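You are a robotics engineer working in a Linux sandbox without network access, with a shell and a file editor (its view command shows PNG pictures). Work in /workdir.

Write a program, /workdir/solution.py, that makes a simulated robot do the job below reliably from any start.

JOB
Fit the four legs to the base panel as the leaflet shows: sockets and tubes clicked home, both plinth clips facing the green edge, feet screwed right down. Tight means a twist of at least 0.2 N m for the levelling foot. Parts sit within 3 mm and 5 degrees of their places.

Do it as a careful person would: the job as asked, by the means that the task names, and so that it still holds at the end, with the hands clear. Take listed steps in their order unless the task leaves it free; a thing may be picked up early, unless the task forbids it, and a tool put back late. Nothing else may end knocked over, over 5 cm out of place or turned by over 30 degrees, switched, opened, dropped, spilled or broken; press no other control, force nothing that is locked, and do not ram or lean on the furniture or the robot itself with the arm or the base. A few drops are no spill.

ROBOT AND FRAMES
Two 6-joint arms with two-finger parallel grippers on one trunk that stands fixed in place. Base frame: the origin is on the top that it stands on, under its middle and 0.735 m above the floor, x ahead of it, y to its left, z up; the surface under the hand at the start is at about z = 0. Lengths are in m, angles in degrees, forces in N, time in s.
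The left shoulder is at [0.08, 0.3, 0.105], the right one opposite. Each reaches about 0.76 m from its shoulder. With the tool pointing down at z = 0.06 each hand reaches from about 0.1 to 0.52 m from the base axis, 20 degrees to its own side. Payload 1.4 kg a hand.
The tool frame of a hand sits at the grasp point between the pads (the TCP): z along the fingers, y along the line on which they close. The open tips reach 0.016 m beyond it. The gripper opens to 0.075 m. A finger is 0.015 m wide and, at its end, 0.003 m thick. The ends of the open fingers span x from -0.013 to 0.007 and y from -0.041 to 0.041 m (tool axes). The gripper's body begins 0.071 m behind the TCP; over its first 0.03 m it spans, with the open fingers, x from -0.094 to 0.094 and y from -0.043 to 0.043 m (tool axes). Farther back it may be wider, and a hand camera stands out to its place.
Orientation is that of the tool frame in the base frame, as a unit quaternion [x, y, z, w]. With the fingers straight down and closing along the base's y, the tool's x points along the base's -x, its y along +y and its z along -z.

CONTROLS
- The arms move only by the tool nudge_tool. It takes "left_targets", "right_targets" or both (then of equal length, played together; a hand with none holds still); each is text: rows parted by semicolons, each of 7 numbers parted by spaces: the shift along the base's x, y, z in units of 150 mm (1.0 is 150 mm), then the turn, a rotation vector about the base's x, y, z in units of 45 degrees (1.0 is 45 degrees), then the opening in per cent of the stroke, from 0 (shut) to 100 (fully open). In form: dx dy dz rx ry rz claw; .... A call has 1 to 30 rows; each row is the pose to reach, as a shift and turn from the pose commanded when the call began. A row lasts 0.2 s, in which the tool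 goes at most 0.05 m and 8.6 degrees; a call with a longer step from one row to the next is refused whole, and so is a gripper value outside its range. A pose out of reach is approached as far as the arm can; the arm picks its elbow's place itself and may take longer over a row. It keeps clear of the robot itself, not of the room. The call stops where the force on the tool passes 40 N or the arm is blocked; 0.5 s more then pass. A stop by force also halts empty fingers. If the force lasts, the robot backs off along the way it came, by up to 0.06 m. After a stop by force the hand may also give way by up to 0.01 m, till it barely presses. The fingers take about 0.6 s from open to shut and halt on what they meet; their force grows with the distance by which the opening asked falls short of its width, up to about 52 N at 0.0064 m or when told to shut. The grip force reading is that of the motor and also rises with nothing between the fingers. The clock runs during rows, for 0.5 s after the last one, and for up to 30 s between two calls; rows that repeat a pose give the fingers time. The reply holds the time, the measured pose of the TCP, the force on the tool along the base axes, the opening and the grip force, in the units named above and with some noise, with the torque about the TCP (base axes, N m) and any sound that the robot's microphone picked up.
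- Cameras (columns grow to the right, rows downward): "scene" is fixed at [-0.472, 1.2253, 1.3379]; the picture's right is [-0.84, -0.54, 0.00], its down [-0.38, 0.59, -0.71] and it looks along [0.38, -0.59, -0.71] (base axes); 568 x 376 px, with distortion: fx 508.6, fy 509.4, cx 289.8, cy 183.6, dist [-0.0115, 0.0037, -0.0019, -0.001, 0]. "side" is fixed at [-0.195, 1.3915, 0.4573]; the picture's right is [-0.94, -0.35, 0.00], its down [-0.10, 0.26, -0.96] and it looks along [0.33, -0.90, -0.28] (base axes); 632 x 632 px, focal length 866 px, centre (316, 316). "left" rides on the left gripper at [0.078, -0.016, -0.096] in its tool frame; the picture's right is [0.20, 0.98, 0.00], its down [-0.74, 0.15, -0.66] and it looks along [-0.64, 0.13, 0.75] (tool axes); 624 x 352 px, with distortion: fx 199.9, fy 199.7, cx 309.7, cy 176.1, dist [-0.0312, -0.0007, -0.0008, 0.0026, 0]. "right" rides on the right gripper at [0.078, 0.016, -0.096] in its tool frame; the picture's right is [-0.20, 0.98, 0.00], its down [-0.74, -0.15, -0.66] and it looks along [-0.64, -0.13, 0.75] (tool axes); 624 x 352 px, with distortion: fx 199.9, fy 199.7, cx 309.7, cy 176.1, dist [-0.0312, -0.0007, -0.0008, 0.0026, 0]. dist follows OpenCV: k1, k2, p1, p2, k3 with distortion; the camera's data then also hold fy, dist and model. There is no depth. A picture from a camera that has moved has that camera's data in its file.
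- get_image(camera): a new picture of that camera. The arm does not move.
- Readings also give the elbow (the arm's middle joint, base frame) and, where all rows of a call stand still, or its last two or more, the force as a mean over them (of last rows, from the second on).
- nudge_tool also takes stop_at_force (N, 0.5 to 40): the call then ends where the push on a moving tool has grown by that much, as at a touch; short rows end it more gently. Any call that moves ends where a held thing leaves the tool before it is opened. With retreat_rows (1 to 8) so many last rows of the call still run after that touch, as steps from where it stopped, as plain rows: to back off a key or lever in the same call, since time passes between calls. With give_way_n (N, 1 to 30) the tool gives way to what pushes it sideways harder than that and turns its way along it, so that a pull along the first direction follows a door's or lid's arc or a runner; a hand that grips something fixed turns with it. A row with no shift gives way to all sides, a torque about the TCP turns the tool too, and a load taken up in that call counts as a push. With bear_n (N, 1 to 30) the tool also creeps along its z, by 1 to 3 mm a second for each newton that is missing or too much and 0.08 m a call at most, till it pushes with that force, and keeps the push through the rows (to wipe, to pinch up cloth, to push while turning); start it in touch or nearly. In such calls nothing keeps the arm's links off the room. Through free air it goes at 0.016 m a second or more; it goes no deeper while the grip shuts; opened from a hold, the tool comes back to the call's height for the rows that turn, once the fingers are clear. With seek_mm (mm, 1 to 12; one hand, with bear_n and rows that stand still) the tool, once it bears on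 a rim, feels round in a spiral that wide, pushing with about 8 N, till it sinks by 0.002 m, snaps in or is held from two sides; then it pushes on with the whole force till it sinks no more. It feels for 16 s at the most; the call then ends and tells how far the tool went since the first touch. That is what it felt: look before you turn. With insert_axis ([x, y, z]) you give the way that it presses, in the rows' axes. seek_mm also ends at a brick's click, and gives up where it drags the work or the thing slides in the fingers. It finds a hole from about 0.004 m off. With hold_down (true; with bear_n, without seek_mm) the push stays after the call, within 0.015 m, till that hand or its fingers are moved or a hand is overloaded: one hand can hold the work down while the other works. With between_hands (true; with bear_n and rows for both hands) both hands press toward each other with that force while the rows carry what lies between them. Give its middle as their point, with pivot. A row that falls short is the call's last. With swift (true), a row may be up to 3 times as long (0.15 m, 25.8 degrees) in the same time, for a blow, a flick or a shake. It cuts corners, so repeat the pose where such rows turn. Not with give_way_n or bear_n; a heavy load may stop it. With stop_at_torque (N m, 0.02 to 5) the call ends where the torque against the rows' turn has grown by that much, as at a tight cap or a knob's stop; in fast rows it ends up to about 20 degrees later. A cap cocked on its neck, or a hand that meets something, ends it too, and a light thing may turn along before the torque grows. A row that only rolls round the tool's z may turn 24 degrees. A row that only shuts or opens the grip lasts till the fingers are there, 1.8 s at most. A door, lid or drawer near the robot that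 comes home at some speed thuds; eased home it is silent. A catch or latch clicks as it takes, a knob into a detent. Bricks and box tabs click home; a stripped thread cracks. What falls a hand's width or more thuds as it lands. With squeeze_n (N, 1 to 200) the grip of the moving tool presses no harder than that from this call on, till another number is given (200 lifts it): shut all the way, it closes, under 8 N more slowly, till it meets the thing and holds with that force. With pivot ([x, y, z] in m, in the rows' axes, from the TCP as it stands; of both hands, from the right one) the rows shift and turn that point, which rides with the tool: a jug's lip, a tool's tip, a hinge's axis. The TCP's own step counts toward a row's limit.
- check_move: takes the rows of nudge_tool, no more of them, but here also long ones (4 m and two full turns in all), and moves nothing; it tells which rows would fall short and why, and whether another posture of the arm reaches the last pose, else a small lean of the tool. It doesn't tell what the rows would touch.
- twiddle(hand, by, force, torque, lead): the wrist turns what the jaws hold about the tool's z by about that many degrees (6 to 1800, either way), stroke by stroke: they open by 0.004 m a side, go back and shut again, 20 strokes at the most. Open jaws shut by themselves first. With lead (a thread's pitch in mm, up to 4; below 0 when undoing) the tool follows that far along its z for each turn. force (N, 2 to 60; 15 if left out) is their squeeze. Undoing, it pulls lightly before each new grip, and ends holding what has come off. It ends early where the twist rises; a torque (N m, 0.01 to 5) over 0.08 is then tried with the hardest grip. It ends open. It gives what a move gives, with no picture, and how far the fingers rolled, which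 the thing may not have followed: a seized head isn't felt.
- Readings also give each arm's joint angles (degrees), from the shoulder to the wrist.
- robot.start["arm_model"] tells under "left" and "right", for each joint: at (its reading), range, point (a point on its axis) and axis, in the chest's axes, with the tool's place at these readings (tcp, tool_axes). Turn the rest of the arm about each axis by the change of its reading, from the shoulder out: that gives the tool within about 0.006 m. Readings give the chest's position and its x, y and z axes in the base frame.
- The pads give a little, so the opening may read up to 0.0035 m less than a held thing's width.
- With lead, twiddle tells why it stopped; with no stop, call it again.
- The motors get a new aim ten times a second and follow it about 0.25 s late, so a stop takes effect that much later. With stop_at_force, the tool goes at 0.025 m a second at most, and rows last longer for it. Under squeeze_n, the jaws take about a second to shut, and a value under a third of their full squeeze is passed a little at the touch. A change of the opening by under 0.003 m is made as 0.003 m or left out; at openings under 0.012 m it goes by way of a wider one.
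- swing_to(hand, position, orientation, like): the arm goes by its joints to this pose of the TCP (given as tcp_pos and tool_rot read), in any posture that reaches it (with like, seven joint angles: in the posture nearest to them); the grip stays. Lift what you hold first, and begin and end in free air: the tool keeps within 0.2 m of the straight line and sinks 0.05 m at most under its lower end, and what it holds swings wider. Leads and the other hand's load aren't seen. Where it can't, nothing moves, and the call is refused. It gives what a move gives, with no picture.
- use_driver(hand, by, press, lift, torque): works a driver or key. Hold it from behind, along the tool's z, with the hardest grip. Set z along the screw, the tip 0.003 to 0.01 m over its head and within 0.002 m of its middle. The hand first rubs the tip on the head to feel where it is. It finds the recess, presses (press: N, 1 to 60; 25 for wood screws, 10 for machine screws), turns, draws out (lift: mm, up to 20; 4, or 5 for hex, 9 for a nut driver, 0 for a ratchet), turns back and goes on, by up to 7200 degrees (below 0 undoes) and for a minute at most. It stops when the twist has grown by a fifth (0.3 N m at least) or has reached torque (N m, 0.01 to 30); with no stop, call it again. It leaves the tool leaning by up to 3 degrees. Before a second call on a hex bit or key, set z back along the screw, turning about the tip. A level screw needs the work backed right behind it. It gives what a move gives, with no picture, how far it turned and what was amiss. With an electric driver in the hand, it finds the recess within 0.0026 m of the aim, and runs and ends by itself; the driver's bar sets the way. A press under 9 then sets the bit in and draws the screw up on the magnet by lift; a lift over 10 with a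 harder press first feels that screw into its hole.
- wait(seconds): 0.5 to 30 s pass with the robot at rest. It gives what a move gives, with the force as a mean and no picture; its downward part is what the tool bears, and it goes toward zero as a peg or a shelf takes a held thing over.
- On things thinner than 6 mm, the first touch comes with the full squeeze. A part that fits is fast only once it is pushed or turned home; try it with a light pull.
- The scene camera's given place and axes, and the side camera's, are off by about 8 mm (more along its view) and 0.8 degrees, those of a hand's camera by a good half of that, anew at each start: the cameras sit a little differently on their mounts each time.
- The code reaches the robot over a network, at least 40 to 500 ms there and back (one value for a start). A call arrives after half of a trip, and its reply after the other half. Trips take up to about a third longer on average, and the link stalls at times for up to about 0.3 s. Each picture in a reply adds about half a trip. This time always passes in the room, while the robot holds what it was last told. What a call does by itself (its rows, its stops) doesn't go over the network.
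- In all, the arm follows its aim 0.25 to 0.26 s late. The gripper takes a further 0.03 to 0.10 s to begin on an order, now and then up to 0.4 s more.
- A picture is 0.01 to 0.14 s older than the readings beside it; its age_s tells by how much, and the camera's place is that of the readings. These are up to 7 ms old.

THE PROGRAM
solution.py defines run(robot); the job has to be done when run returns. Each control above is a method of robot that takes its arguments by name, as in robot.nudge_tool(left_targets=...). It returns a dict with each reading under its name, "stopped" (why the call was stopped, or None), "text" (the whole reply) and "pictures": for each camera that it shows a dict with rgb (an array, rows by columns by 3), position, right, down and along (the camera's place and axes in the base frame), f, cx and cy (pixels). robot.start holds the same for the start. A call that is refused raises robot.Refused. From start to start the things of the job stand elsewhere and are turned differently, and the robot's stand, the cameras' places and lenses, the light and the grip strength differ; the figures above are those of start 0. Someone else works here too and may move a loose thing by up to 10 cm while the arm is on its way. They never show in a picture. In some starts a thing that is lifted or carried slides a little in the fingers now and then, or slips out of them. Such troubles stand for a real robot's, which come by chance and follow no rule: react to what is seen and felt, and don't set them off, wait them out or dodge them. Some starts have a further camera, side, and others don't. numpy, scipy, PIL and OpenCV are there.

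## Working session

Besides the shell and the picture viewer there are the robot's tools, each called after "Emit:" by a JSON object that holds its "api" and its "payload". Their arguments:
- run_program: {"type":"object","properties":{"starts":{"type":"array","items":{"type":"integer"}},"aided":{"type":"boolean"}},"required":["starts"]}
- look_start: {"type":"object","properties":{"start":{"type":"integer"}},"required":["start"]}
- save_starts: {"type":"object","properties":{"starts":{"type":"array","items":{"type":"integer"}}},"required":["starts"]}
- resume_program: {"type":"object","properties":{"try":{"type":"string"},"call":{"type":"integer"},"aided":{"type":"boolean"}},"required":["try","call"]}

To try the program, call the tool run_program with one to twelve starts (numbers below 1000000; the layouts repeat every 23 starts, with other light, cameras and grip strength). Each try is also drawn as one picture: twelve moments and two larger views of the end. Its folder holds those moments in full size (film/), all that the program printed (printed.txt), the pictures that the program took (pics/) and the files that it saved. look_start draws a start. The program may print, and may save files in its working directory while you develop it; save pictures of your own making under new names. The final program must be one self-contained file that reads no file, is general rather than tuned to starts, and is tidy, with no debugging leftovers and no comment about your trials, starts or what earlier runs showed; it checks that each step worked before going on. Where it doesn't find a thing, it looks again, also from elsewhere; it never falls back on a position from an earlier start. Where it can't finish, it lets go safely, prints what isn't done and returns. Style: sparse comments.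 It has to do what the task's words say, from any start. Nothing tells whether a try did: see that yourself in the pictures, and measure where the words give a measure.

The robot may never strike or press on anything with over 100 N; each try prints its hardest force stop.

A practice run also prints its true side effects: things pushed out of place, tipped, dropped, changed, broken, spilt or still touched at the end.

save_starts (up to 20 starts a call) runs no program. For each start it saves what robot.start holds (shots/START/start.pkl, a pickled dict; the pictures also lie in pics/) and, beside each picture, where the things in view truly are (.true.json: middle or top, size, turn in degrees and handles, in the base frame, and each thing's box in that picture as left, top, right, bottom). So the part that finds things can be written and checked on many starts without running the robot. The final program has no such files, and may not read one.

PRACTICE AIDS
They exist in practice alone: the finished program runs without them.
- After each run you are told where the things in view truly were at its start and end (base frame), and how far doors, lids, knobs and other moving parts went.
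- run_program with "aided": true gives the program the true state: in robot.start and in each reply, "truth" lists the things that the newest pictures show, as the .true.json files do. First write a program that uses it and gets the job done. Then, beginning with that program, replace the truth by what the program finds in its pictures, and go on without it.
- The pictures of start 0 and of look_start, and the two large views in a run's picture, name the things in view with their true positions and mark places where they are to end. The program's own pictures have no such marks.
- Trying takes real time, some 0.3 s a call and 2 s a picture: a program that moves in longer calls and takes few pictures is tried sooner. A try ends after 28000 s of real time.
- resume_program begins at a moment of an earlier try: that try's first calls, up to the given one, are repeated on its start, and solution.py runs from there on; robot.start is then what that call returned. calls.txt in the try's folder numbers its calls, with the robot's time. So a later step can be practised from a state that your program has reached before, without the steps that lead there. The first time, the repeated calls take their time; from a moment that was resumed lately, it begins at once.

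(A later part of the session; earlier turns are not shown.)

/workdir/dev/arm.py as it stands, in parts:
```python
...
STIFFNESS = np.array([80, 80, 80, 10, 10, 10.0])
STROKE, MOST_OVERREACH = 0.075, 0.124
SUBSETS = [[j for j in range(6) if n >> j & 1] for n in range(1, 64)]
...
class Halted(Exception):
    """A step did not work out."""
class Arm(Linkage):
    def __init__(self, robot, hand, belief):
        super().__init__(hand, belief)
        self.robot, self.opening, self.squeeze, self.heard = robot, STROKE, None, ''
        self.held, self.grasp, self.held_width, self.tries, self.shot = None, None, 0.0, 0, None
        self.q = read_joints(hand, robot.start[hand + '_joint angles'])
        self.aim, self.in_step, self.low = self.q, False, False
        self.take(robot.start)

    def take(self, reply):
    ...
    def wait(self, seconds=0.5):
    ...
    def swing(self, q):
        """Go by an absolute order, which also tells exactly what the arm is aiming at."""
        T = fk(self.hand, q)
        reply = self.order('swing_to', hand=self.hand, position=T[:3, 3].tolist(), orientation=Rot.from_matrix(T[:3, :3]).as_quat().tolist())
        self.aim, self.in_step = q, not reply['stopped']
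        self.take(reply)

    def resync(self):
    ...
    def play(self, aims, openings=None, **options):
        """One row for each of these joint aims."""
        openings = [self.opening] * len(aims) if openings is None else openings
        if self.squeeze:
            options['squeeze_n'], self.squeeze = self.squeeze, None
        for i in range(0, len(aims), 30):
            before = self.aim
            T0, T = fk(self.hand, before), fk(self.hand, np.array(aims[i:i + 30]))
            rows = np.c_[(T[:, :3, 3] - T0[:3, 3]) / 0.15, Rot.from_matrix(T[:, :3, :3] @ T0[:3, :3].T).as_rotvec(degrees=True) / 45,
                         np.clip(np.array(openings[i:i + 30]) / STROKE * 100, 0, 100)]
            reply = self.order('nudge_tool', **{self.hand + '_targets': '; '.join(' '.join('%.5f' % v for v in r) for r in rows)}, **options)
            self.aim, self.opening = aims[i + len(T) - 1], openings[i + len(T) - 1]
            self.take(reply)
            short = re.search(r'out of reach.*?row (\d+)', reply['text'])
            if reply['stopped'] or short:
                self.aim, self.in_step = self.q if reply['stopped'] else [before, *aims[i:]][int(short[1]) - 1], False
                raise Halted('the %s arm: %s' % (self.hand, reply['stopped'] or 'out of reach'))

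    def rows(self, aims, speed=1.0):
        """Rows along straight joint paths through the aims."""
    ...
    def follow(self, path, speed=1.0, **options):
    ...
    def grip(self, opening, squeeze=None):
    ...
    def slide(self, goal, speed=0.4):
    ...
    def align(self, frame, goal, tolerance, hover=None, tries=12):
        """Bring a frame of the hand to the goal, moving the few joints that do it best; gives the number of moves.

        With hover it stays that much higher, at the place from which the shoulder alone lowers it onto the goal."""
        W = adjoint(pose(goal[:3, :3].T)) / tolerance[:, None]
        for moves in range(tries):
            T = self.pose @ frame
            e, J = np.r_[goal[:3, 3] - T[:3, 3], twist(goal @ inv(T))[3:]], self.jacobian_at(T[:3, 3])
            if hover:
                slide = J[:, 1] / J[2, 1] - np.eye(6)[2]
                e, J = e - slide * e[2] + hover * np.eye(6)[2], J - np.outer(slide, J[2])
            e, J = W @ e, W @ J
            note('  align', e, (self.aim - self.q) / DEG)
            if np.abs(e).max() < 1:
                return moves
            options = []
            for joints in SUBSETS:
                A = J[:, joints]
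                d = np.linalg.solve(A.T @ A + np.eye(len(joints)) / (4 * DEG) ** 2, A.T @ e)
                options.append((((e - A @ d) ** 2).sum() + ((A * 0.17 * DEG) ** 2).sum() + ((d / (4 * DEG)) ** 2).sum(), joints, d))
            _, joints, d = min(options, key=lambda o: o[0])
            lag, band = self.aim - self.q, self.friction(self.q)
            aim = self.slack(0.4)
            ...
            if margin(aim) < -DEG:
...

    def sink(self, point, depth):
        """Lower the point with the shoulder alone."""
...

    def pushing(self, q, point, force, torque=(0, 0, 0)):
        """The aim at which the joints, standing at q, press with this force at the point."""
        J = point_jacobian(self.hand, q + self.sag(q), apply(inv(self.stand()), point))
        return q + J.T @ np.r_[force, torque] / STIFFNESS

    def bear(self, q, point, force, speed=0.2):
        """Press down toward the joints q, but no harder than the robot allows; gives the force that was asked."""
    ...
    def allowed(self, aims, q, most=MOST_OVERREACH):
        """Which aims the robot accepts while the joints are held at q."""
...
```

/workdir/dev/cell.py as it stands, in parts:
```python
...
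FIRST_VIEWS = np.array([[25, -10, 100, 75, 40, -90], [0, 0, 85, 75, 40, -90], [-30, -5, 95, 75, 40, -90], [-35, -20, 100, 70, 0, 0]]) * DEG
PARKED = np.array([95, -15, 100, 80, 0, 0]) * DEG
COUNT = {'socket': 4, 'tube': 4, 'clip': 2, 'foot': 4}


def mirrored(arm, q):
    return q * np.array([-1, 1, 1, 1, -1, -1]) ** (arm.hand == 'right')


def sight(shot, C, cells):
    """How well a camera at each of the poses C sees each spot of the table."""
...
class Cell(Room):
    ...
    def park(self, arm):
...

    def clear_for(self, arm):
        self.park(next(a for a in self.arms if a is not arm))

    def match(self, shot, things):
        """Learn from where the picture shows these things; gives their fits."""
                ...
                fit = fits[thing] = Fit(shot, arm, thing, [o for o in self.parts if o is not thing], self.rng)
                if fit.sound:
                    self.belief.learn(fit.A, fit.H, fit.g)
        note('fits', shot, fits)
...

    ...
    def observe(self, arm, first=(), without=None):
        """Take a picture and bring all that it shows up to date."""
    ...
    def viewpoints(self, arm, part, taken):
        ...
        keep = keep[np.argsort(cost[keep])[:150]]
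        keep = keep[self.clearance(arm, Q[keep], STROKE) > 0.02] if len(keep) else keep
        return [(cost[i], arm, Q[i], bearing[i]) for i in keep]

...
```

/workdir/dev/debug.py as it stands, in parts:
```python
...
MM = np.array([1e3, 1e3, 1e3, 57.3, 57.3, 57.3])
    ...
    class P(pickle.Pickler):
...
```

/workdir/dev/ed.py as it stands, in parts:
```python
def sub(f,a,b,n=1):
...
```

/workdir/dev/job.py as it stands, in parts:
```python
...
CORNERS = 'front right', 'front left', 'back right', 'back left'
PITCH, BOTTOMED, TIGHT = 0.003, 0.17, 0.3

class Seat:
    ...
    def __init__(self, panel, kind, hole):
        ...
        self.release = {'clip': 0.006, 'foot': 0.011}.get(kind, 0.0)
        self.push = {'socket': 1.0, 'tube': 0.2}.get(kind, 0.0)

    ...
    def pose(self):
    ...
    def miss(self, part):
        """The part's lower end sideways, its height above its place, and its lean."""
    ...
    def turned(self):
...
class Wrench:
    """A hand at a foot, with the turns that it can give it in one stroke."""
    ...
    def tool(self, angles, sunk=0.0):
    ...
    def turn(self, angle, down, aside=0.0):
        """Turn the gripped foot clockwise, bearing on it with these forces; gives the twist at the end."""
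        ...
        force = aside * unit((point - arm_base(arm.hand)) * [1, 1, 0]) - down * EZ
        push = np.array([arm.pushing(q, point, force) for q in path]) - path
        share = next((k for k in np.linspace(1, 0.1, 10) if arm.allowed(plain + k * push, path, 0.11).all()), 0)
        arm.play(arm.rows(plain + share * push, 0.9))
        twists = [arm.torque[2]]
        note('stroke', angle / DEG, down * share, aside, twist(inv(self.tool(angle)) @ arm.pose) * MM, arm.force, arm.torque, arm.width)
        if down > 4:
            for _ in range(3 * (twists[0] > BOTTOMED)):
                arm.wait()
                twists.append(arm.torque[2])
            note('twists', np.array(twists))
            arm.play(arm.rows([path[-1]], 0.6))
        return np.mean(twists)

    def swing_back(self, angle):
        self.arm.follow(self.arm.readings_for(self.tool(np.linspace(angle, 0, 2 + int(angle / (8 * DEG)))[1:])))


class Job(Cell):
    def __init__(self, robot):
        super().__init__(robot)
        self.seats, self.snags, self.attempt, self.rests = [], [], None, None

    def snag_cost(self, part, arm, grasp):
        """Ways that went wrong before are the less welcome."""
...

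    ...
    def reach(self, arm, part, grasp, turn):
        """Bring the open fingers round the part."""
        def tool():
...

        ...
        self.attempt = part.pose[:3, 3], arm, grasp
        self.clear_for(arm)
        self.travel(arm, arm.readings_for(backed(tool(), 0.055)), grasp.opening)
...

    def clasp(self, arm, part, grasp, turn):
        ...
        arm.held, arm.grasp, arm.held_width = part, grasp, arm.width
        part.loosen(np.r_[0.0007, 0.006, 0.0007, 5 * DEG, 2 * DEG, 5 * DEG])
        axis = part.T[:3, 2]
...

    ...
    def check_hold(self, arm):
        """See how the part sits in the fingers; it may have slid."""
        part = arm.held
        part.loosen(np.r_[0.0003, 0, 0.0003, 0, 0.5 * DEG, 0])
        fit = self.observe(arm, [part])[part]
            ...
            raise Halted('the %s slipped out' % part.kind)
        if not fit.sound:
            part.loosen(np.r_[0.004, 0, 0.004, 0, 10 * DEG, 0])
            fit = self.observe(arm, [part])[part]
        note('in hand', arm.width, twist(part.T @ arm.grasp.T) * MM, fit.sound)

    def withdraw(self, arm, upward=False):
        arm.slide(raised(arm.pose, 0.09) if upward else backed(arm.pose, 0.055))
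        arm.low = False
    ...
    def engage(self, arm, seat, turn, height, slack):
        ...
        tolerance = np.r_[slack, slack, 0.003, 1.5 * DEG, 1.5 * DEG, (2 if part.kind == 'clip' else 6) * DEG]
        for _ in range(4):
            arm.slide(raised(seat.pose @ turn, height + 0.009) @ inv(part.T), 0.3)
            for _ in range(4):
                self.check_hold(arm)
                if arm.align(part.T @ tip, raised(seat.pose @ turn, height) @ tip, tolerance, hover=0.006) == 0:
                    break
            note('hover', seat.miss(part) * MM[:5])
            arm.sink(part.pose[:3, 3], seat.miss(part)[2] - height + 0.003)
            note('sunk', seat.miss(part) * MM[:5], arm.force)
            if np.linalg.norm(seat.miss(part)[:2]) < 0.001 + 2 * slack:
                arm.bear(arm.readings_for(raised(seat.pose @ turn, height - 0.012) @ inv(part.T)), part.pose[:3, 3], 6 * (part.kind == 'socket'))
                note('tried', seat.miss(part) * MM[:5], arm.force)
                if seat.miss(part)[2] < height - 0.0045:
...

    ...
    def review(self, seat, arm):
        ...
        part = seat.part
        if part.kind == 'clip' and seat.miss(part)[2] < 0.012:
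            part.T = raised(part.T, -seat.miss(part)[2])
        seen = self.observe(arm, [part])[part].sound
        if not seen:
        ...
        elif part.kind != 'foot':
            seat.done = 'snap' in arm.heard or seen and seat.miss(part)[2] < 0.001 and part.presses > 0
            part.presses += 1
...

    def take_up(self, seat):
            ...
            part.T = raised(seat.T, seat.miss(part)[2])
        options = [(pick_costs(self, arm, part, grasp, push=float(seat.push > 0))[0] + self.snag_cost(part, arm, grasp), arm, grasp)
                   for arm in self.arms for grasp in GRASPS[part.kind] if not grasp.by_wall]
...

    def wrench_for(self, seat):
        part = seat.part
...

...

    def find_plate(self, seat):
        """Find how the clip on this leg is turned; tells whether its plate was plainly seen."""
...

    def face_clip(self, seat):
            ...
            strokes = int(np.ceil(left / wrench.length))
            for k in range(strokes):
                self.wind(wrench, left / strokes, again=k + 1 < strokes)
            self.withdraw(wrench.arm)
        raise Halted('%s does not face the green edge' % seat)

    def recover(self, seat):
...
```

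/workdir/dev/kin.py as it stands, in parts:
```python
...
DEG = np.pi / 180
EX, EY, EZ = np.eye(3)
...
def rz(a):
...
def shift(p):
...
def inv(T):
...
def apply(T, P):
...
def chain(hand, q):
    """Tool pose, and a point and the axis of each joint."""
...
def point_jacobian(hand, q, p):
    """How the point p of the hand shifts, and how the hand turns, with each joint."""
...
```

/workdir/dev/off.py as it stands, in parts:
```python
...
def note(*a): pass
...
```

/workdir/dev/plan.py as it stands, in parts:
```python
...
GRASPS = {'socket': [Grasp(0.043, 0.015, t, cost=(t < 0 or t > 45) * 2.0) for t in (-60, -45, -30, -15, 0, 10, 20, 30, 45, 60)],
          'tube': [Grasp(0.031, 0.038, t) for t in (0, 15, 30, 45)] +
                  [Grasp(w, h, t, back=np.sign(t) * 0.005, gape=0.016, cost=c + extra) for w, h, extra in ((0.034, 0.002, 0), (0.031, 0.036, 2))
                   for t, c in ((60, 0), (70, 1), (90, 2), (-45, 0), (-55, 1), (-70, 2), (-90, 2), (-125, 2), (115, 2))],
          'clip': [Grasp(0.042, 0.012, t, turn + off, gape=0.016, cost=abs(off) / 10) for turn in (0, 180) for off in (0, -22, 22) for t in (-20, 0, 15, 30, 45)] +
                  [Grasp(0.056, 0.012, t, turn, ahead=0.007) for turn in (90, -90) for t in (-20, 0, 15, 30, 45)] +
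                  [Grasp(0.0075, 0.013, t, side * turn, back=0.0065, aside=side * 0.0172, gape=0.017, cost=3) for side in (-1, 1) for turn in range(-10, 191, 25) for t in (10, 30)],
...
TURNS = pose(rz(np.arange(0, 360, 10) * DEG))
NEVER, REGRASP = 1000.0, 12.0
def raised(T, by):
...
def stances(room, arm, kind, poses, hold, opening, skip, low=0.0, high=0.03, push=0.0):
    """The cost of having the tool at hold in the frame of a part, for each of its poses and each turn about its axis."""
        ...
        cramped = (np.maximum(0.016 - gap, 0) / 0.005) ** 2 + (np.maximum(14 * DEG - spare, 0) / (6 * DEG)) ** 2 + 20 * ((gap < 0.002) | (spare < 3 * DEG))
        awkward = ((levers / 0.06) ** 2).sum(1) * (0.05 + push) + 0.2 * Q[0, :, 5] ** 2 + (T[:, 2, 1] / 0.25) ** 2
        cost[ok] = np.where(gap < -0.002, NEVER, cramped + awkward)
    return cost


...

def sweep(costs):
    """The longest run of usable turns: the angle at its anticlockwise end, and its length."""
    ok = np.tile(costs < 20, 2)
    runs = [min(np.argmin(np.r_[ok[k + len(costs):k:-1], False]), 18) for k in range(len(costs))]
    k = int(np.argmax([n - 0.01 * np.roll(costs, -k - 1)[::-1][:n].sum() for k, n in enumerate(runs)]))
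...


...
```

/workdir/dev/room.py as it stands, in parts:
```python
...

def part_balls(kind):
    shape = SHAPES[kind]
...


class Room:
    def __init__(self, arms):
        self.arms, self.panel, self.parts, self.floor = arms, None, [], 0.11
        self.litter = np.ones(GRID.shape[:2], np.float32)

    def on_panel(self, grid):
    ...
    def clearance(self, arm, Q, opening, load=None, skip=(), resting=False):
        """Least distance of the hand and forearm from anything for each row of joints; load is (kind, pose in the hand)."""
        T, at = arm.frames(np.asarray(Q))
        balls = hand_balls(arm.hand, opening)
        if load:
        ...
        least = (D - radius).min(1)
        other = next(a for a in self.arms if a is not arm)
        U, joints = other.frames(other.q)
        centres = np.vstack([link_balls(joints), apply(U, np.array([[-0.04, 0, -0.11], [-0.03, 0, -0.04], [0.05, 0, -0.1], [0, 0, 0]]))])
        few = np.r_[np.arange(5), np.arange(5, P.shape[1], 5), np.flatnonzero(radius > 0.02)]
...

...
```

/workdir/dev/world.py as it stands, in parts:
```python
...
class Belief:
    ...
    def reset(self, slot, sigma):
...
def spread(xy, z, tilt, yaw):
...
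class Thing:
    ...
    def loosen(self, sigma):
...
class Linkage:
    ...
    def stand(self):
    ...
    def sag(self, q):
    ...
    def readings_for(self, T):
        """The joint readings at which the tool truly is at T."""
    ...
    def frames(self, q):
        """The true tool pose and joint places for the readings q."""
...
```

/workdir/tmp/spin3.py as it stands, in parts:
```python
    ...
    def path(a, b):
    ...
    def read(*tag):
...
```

```bash
cd /workdir/dev; cp -r . /tmp/dev_021; python3 - <<'E'
from ed import sub
# arm
sub('arm.py','STROKE, MOST_OVERREACH = 0.075, 0.124','STROKE, MOST_OVERREACH = 0.075, 0.121')
sub('arm.py','self.aim, self.in_step, self.low = self.q, False, False','self.aim, self.in_step, self.low, self.other = self.q, False, False, None')
sub('arm.py','''        self.aim, self.in_step = q, not reply['stopped']
        self.take(reply)
''','''        self.aim, self.in_step = q, True
        self.take(reply)
        if reply['stopped']:
            self.lose_step()

    def lose_step(self):
        """A stop makes both arms aim at where they stand."""
        for arm in (self, self.other):
            arm.aim, arm.in_step = arm.q, False
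''')
sub('arm.py','''            if reply['stopped'] or short:
                self.aim, self.in_step = self.q if reply['stopped'] else [before, *aims[i:]][int(short[1]) - 1], False
                raise Halted('the %s arm: %s' % (self.hand, reply['stopped'] or 'out of reach'))
''','''            if reply['stopped']:
                self.lose_step()
                raise Halted('the %s arm %s' % (self.hand, reply['stopped']))
            if short:
                self.aim, self.in_step = [before, *aims[i:]][int(short[1]) - 1], False
                raise Halted('the %s arm fell short' % self.hand)
''')
sub('arm.py','''            if np.abs(e).max() < 1:
                return moves''','''            if (np.abs(e) < [1, 1, 1, 1.5, 1.5, 1.2]).all():
                return moves''')
sub('arm.py','''    def pushing(self, q, point, force, torque=(0, 0, 0)):
        """The aim at which the joints, standing at q, press with this force at the point."""
        J = point_jacobian(self.hand, q + self.sag(q), apply(inv(self.stand()), point))
        return q + J.T @ np.r_[force, torque] / STIFFNESS
''','''    def pushing(self, q, point, force):
        """The aim at which the joints, standing at q, press with this force at the point."""
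        _, at, axes = chain(self.hand, q + self.sag(q))
        return q + np.cross(axes, apply(inv(self.stand()), point)[..., None, :] - at) @ force / STIFFNESS

    def can_press(self, Q, point, force):
        return self.allowed(self.pushing(Q, point, -force * EZ), Q, MOST_OVERREACH - 0.008)
''')
sub('room.py','''        self.arms, self.panel, self.parts, self.floor = arms, None, [], 0.11
''','''        self.arms, self.panel, self.parts, self.floor = arms, None, [], 0.11
        arms[0].other, arms[1].other = arms[::-1]
''')
sub('room.py','''        other = next(a for a in self.arms if a is not arm)
        U, joints = other.frames(other.q)
''','''        U, joints = arm.other.frames(mirrored(arm.other, PARKED) if resting else arm.other.q)
''')
sub('room.py','''def part_balls(kind):''','''PARKED = np.array([95, -15, 100, 80, 0, 0]) * DEG


def mirrored(arm, q):
    return q * np.array([-1, 1, 1, 1, -1, -1]) ** (arm.hand == 'right')


def part_balls(kind):''')
sub('room.py',''')])

PARKED''',''')])
PARKED''')
sub('room.py','''        """Least distance of the hand and forearm from anything for each row of joints; load is (kind, pose in the hand)."""''',
'''        """Least distance of the hand and forearm from anything for each row of joints; load is (kind, pose in the hand).

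        A resting hand may come close to the table, and the other arm is taken as parked."""''')
sub('cell.py','''PARKED = np.array([95, -15, 100, 80, 0, 0]) * DEG
''','')
sub('cell.py','''def mirrored(arm, q):
    return q * np.array([-1, 1, 1, 1, -1, -1]) ** (arm.hand == 'right')


''','')
sub('cell.py','''    def clear_for(self, arm):
        self.park(next(a for a in self.arms if a is not arm))

''','')
sub('cell.py','self.clear_for(arm)','self.park(arm.other)',0)
sub('job.py','self.clear_for(arm)','self.park(arm.other)',0)
sub('cell.py','self.clearance(arm, Q[keep], STROKE) > 0.02]','self.clearance(arm, Q[keep], STROKE, resting=True) > 0.02]')
sub('cell.py','def match(self, shot, things):','def match(self, shot, things, least=0.0):')
sub('cell.py','''                if fit.sound:
                    self.belief.learn''','''                fit.sound &= fit.quality > least
                if fit.sound:
                    self.belief.learn''')
# plan
sub('plan.py','''        awkward = ((levers / 0.06) ** 2).sum(1) * (0.05 + push) + 0.2 * Q[0, :, 5] ** 2 + (T[:, 2, 1] / 0.25) ** 2
''','''        awkward = ((levers / 0.06) ** 2).sum(1) * (0.05 + push) + 0.2 * Q[0, :, 5] ** 2 + (T[:, 2, 1] / 0.25) ** 2
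        for force in (18, 24, 30) if push else ():
            awkward += 4 * push * ~arm.can_press(Q[0], (tool[ok] @ inv(hold))[:, :3, 3], force)
''')
sub('plan.py','''cost=abs(off) / 10) for turn in (0, 180)''','''cost=abs(off) / 10 + (t / 30) ** 4) for turn in (0, 180)''')
sub('plan.py','''ahead=0.007) for turn''','''ahead=0.007, cost=(t / 30) ** 4) for turn''')
sub('plan.py','''def sweep(costs):
    """The longest run of usable turns: the angle at its anticlockwise end, and its length."""
    ok = np.tile(costs < 20, 2)
    runs = [min(np.argmin(np.r_[ok[k + len(costs):k:-1], False]), 18) for k in range(len(costs))]''','''def sweep(costs, most=17):
    """The longest run of usable turns: the angle at its anticlockwise end, and its length."""
    ok = np.tile(costs < 20, 2)
    runs = [min(np.argmin(np.r_[ok[k + len(costs):k:-1], False]), most + 1) for k in range(len(costs))]''')
# job
sub('job.py','PITCH, BOTTOMED, TIGHT = 0.003, 0.17, 0.3','PITCH, BOTTOMED, TIGHT, PRESS = 0.003, 0.17, 0.29, 28')
sub('job.py',"self.push = {'socket': 1.0, 'tube': 0.2}","self.push = {'socket': 0.8, 'tube': 0.2}")
sub('job.py','''        push = np.array([arm.pushing(q, point, force) for q in path]) - path
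        share = next((k for k in np.linspace(1, 0.1, 10) if arm.allowed(plain + k * push, path, 0.11).all()), 0)
        arm.play(arm.rows(plain + share * push, 0.9))
        twists = [arm.torque[2]]
''','''        push = arm.pushing(path, point, force) - path
        share = next((k for k in np.linspace(1, 0.05, 20) if arm.allowed(plain + k * push, path, MOST_OVERREACH - 0.006).all()), 0)
        arm.play(arm.rows(plain + share * push, 0.9))
        resistance = arm.torque[2]
''')
sub('job.py','''            for _ in range(3 * (twists[0] > BOTTOMED)):
                arm.wait()
                twists.append(arm.torque[2])
            note('twists', np.array(twists))
            arm.play(arm.rows([path[-1]], 0.6))
        return np.mean(twists)
''','''            arm.play(arm.rows([path[-1]], 0.6))
        return resistance
''')
s=open('job.py').read()
a=s.index('    def wrench_for(');b=s.index('    def find_plate(')
s=s[:a]+'''    def wrench_for(self, seat, firm=False):
        """Bring a hand to the foot in the way that gives the longest strokes or, if firm, the hardest pressure."""
        part, options = seat.part, []
        for arm in self.arms:
            for grasp in GRASPS['foot']:
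                costs = stances(self, arm, 'foot', [seat.pose], grasp.T, grasp.opening, [part, *seat.below], seat.miss(part)[2], 0.0)[0]
                Q = np.nan_to_num(arm.readings_for(seat.pose @ TURNS @ grasp.T))
                for force in range(PRESS, 10, -2) if firm else (0,):
                    start, length = sweep(costs + NEVER * ~arm.can_press(Q, seat.pose[:3, 3], force), 7 if firm else 17)
                    if length > 25 * DEG:
                        options.append((length / DEG + 15 * force - 0.25 * abs(grasp.tilt) - 3 * self.snag_cost(part, arm, grasp), arm, grasp, start, length))
        if not options:
            raise Halted('there is no room to turn %s' % seat)
        _, arm, grasp, start, length = max(options, key=lambda o: o[0])
        note('screw', arm.hand, grasp.tilt, start / DEG, length / DEG, firm)
        part.T = pose(seat.T[:3, :3], part.T[:3, 3])
        self.reach(arm, part, grasp, pose(rz(start)))
        return Wrench(arm, seat, grasp.T, start, length)

    def wind(self, wrench, angle, down=2, aside=0):
        """One stroke on the foot; gives the twist that it met."""
        arm, seat, part = wrench.arm, wrench.seat, wrench.seat.part
        arm.grip(0.0, 200 if down > 4 else 30)
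        if abs(arm.width - 0.0565) > 0.004:
            raise Halted('the fingers missed %s' % seat)
        resistance = wrench.turn(angle, down, aside)
        arm.grip(STROKE)
        part.T = raised(part.T, -np.clip(seat.miss(part)[2], 0, PITCH * angle / (2 * np.pi)))
        part.loosen(spread(0.0005, 0.001, 0.3, 0))
        for other in seat.below:
            other.loosen(spread(0.0002, 0, 0.2, 0))
        return resistance

    def rewind(self, wrench, angle):
        """Swing the open hand back for the next stroke, and see how low the foot is."""
        arm, part = wrench.arm, wrench.seat.part
        arm.follow(arm.readings_for(wrench.tool(np.linspace(angle, 0, 2 + int(angle / (8 * DEG)))[1:])))
        self.observe(arm, [part])
        note('foot', wrench.seat.miss(part) * MM[:5])
        note('truth', arm, part)
        arm.align(np.eye(4), wrench.tool(0.0), np.r_[0.0025, 0.0025, 0.002, 2.5 * DEG, 2.5 * DEG, 3 * DEG], tries=4)

    def run_down(self, seat):
        """Turn the foot lightly till it is nearly down."""
        wrench, heights = self.wrench_for(seat), [seat.miss(seat.part)[2]]
        per_turn = int(np.ceil(2 * np.pi / wrench.length))
        while heights[-1] > 0.0012 and (len(heights) <= per_turn or heights[-1] < heights[-1 - per_turn] - PITCH / 3):
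            self.wind(wrench, wrench.length)
            self.rewind(wrench, wrench.length)
            heights.append(seat.miss(seat.part)[2])
        self.withdraw(wrench.arm)

    def tighten(self, seat):
        """Turn the foot while pressing the leg on the panel, so that the leg only spins under more than the twist wanted."""
        wrench, twists = self.wrench_for(seat, True), [0.0]
        while True:
            spins = sum(t > BOTTOMED for t in twists)
            twists.append(self.wind(wrench, wrench.length, PRESS, np.clip(3 * (spins - 1), 0, 6)))
            if spins and np.mean(twists[-2:]) > TIGHT:
                break
            if spins > 4 or len(twists) * wrench.length > 600 * DEG:
                raise Halted('%s turns but does not get tight' % seat)
            self.rewind(wrench, wrench.length)
        note('tight', seat.hole, np.array(twists))
        self.withdraw(wrench.arm)

    def screw(self, seat):
        if seat.miss(seat.part)[2] > 0.002:
            self.run_down(seat)
        self.tighten(seat)
        if seat.miss(seat.part)[2] > 0.0035:
            raise Halted('%s jams before it is down' % seat)
        seat.done = True

'''+s[b:]
a=s.index('\n    def swing_back(');b=s.index('\n\nclass Job')
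s=s[:a]+s[b:]
open('job.py','w').write(s)
sub('job.py','''            for k in range(strokes):
                self.wind(wrench, left / strokes, again=k + 1 < strokes)
''','''            for k in range(strokes):
                if k:
                    self.rewind(wrench, left / strokes)
                self.wind(wrench, left / strokes)
''')
sub('job.py','''        if not fit.sound:
            part.loosen(np.r_[0.004, 0, 0.004, 0, 10 * DEG, 0])
            fit = self.observe(arm, [part])[part]
''','''        if not fit.sound:
            before = self.belief.P.copy()
            part.loosen(np.r_[0.004, 0, 0.004, 0, 10 * DEG, 0])
            fit = self.match(arm.shot, [part], max(0.72, fit.quality + 0.15))[part]
            if not fit.sound:
                self.belief.P = before
''')
sub('job.py','part.loosen(np.r_[0.0007, 0.006, 0.0007, 5 * DEG, 2 * DEG, 5 * DEG])','part.loosen(np.r_[0.0007, 0.006, 0.0007, 5 * DEG, DEG, 5 * DEG])')
sub('job.py','part.loosen(np.r_[0.0003, 0, 0.0003, 0, 0.5 * DEG, 0])','part.loosen(np.r_[0.0003, 0, 0.0003, 0, 0.3 * DEG, 0])')
sub('job.py','''        for _ in range(4):
            arm.slide(raised(seat.pose @ turn, height + 0.009) @ inv(part.T), 0.3)
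            for _ in range(4):
                self.check_hold(arm)
                if arm.align(part.T @ tip, raised(seat.pose @ turn, height) @ tip, tolerance, hover=0.006) == 0:
                    break
            note('hover', seat.miss(part) * MM[:5])
            arm.sink(part.pose[:3, 3], seat.miss(part)[2] - height + 0.003)
            note('sunk', seat.miss(part) * MM[:5], arm.force)
            if np.linalg.norm(seat.miss(part)[:2]) < 0.001 + 2 * slack:
                arm.bear(arm.readings_for(raised(seat.pose @ turn, height - 0.012) @ inv(part.T)), part.pose[:3, 3], 6 * (part.kind == 'socket'))
''','''        for offset in (0, 0, EX, -EX, EY, -EY):
            goal = seat.pose @ turn @ shift(0.0015 * offset * np.ones(3))
            arm.slide(raised(goal, height + 0.009) @ inv(part.T), 0.3)
            for _ in range(3):
                self.check_hold(arm)
                if arm.align(part.T @ tip, raised(goal, height) @ tip, tolerance, hover=0.006) == 0:
                    break
            note('hover', seat.miss(part) * MM[:5])
            arm.sink(part.pose[:3, 3], seat.miss(part)[2] - height + 0.003)
            note('sunk', seat.miss(part) * MM[:5], arm.force)
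            if np.linalg.norm((inv(goal) @ part.pose @ tip)[:2, 3]) < 0.001 + 2 * slack:
                arm.bear(arm.readings_for(raised(goal, height - 0.012) @ inv(part.T)), part.pose[:3, 3], 6 * (part.kind == 'socket'))
''')
sub('job.py','''        if part.kind == 'clip' and seat.miss(part)[2] < 0.012:
            part.T = raised(part.T, -seat.miss(part)[2])
''','''        snapped, height = 'snap' in arm.heard, max(seat.miss(part)[2], 0)
        if snapped or part.kind == 'clip' and height < 0.012:
            height = 0.0
        part.T = raised(seat.T @ pose(rz(seat.turned())), height)
        self.belief.reset(part.slot, spread(0.0004, 0.0003, 0.5, 1) if snapped else spread(0.0008, 0.002, 1.2, 1.5))
''')
sub('job.py',"seat.done = 'snap' in arm.heard or seen","seat.done = snapped or seen")
sub('job.py','push=float(seat.push > 0))','push=2.0 * (seat.push > 0))')
E
python3 build.py; export OMP_NUM_THREADS=1 OPENBLAS_NUM_THREADS=1; (python3 t13.py socket > /tmp/a.txt &  python3 t13.py clip > /tmp/b.txt; wait); cat /tmp/a.txt /tmp/b.txt
```

```text
2057 lines
0  | l-60 36+R12 | l10 0+0 | r10 0+0 | l10 0+0 7s
1  | l20 0+0 | l10 0+0 | r10 0+0 | l-15 6+2 5s
2  | l30 0+1 | l10 0+0 | r30 0+1 | l10 0+0 5s
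3  | r30 0+4 | l10 0+0 | l10 0+0 | l0 0+0 5s
4  | l30 0+1 | l10 0+0 | r30 0+1 | l0 0+0 4s
5  | l10 0+0 | l10 0+0 | r10 0+0 | l10 0+0 5s
6  | l10 0+0 | l10 0+0 | l-15 8+2 | l10 0+0 5s
7  | r20 0+4 | l10 0+0 | r10 0+0 | l10 0+0 5s
8  | l10 0+0 | l10 0+0 | r10 0+0 | l-30 5+4 5s
9  | r20 0+4 | l10 0+0 | r10 1+0 | l10 0+0 5s
10  | l20 0+0 | l10 0+0 | r10 0+0 | l-45 8+6 7s
11  | l30 0+1 | l10 0+0 | r10 0+0 | l-30 3+4 5s
12  | l10 0+0 | l10 0+0 | r10 0+0 | l10 0+0 5s
13  | l20 0+4 | l10 0+0 | r10 0+0 | l0 0+0 5s
14  | r10 0+0 | l20 0+0 | r10 0+0 | l10 0+0 5s
15  | l10 0+0 | l10 0+0 | r10 0+0 | l10 0+0 5s
16  | l20 0+0 | l10 0+0 | l0 0+0 | l10 0+0 5s
17  | r20 0+4 | l10 0+0 | r10 0+0 | l0 3+0 5s
18  | l20 0+4 | l10 1+0 | r10 0+0 4s
19  | l10 0+0 | l10 0+0 | r10 0+0 | l10 0+0 5s
20  | l10 0+0 | l10 0+0 | r10 0+0 | l-15 3+2 5s
21  | l10 0+0 | l10 0+0 | r10 0+0 | l10 0+0 5s
22  | r30 1+4 | l10 0+0 | r-30 13+4 | l0 0+0 8s
0  | r30 1+R12 | l15 0+0 4s
1  | r45 8+0 | l0 0+R12 4s
2  | r15 0+0 | l15 1+1 1s
3  | r15 0+0 | l15 0+0 1s
4  | r-20 2+3 | l30 3+R12 3s
5  | r45 5+0 | l15 0+R12 4s
6  | r30 1+2 | l15 0+R12 4s
7  | r15 3+0 | l15 1+0 1s
8  | r30 2+R12 | l30 1+0 4s
9  | r30 1+0 | l15 0+1 1s
10  | r30 1+2 | l15 0+0 1s
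11  | r30 2+2 | l15 0+R12 4s
12  | r30 1+R12 | l30 1+R12 6s
13  | r-20 5+3 | l30 1+0 1s
14  | r30 3+R12 | l45 8+2 4s
15  | r45 5+0 | l0 0+R12 4s
16  | r30 1+0 | l15 0+0 1s
17  | r30 5+0 | l15 0+0 1s
18  | r30 1+0 | l15 1+1 1s
19  | r30 3+0 | l15 1+0 1s
20  | r30 3+0 | l30 1+0 1s
21  | r45 5+0 | l15 1+0 1s
22  | r30 3+0 | l15 0+0 1s
```

```bash
cd /workdir/dev; wc -l *.py | tail -60; ls /workdir/runs | tail -3
```

```text
   228 arm.py
    14 build.py
   210 cell.py
   110 debug.py
     2 ed.py
   178 find.py
   517 job.py
   190 kin.py
    30 lib.py
    29 off.py
   101 plan.py
    21 rep.py
    39 replay.py
   104 room.py
    50 shapes.py
    14 sheet.py
     9 t12.py
    23 t13.py
    10 t14.py
    14 t15.py
     5 t16.py
    14 t17.py
    24 t18.py
    38 t19.py
    34 t2.py
    17 t20.py
    32 t21.py
     7 t22.py
    26 t23.py
    19 t24.py
    16 t25.py
    12 t26.py
    13 t27.py
    25 t28.py
    13 t29.py
    21 t30.py
     9 t31.py
     4 t32.py
    22 t33.py
    23 t34.py
     9 t35.py
    17 t36.py
    23 t4.py
    21 t5.py
    15 v.py
   180 vis.py
   189 world.py
  2721 total
021_start4
021_start5
021_start8
```

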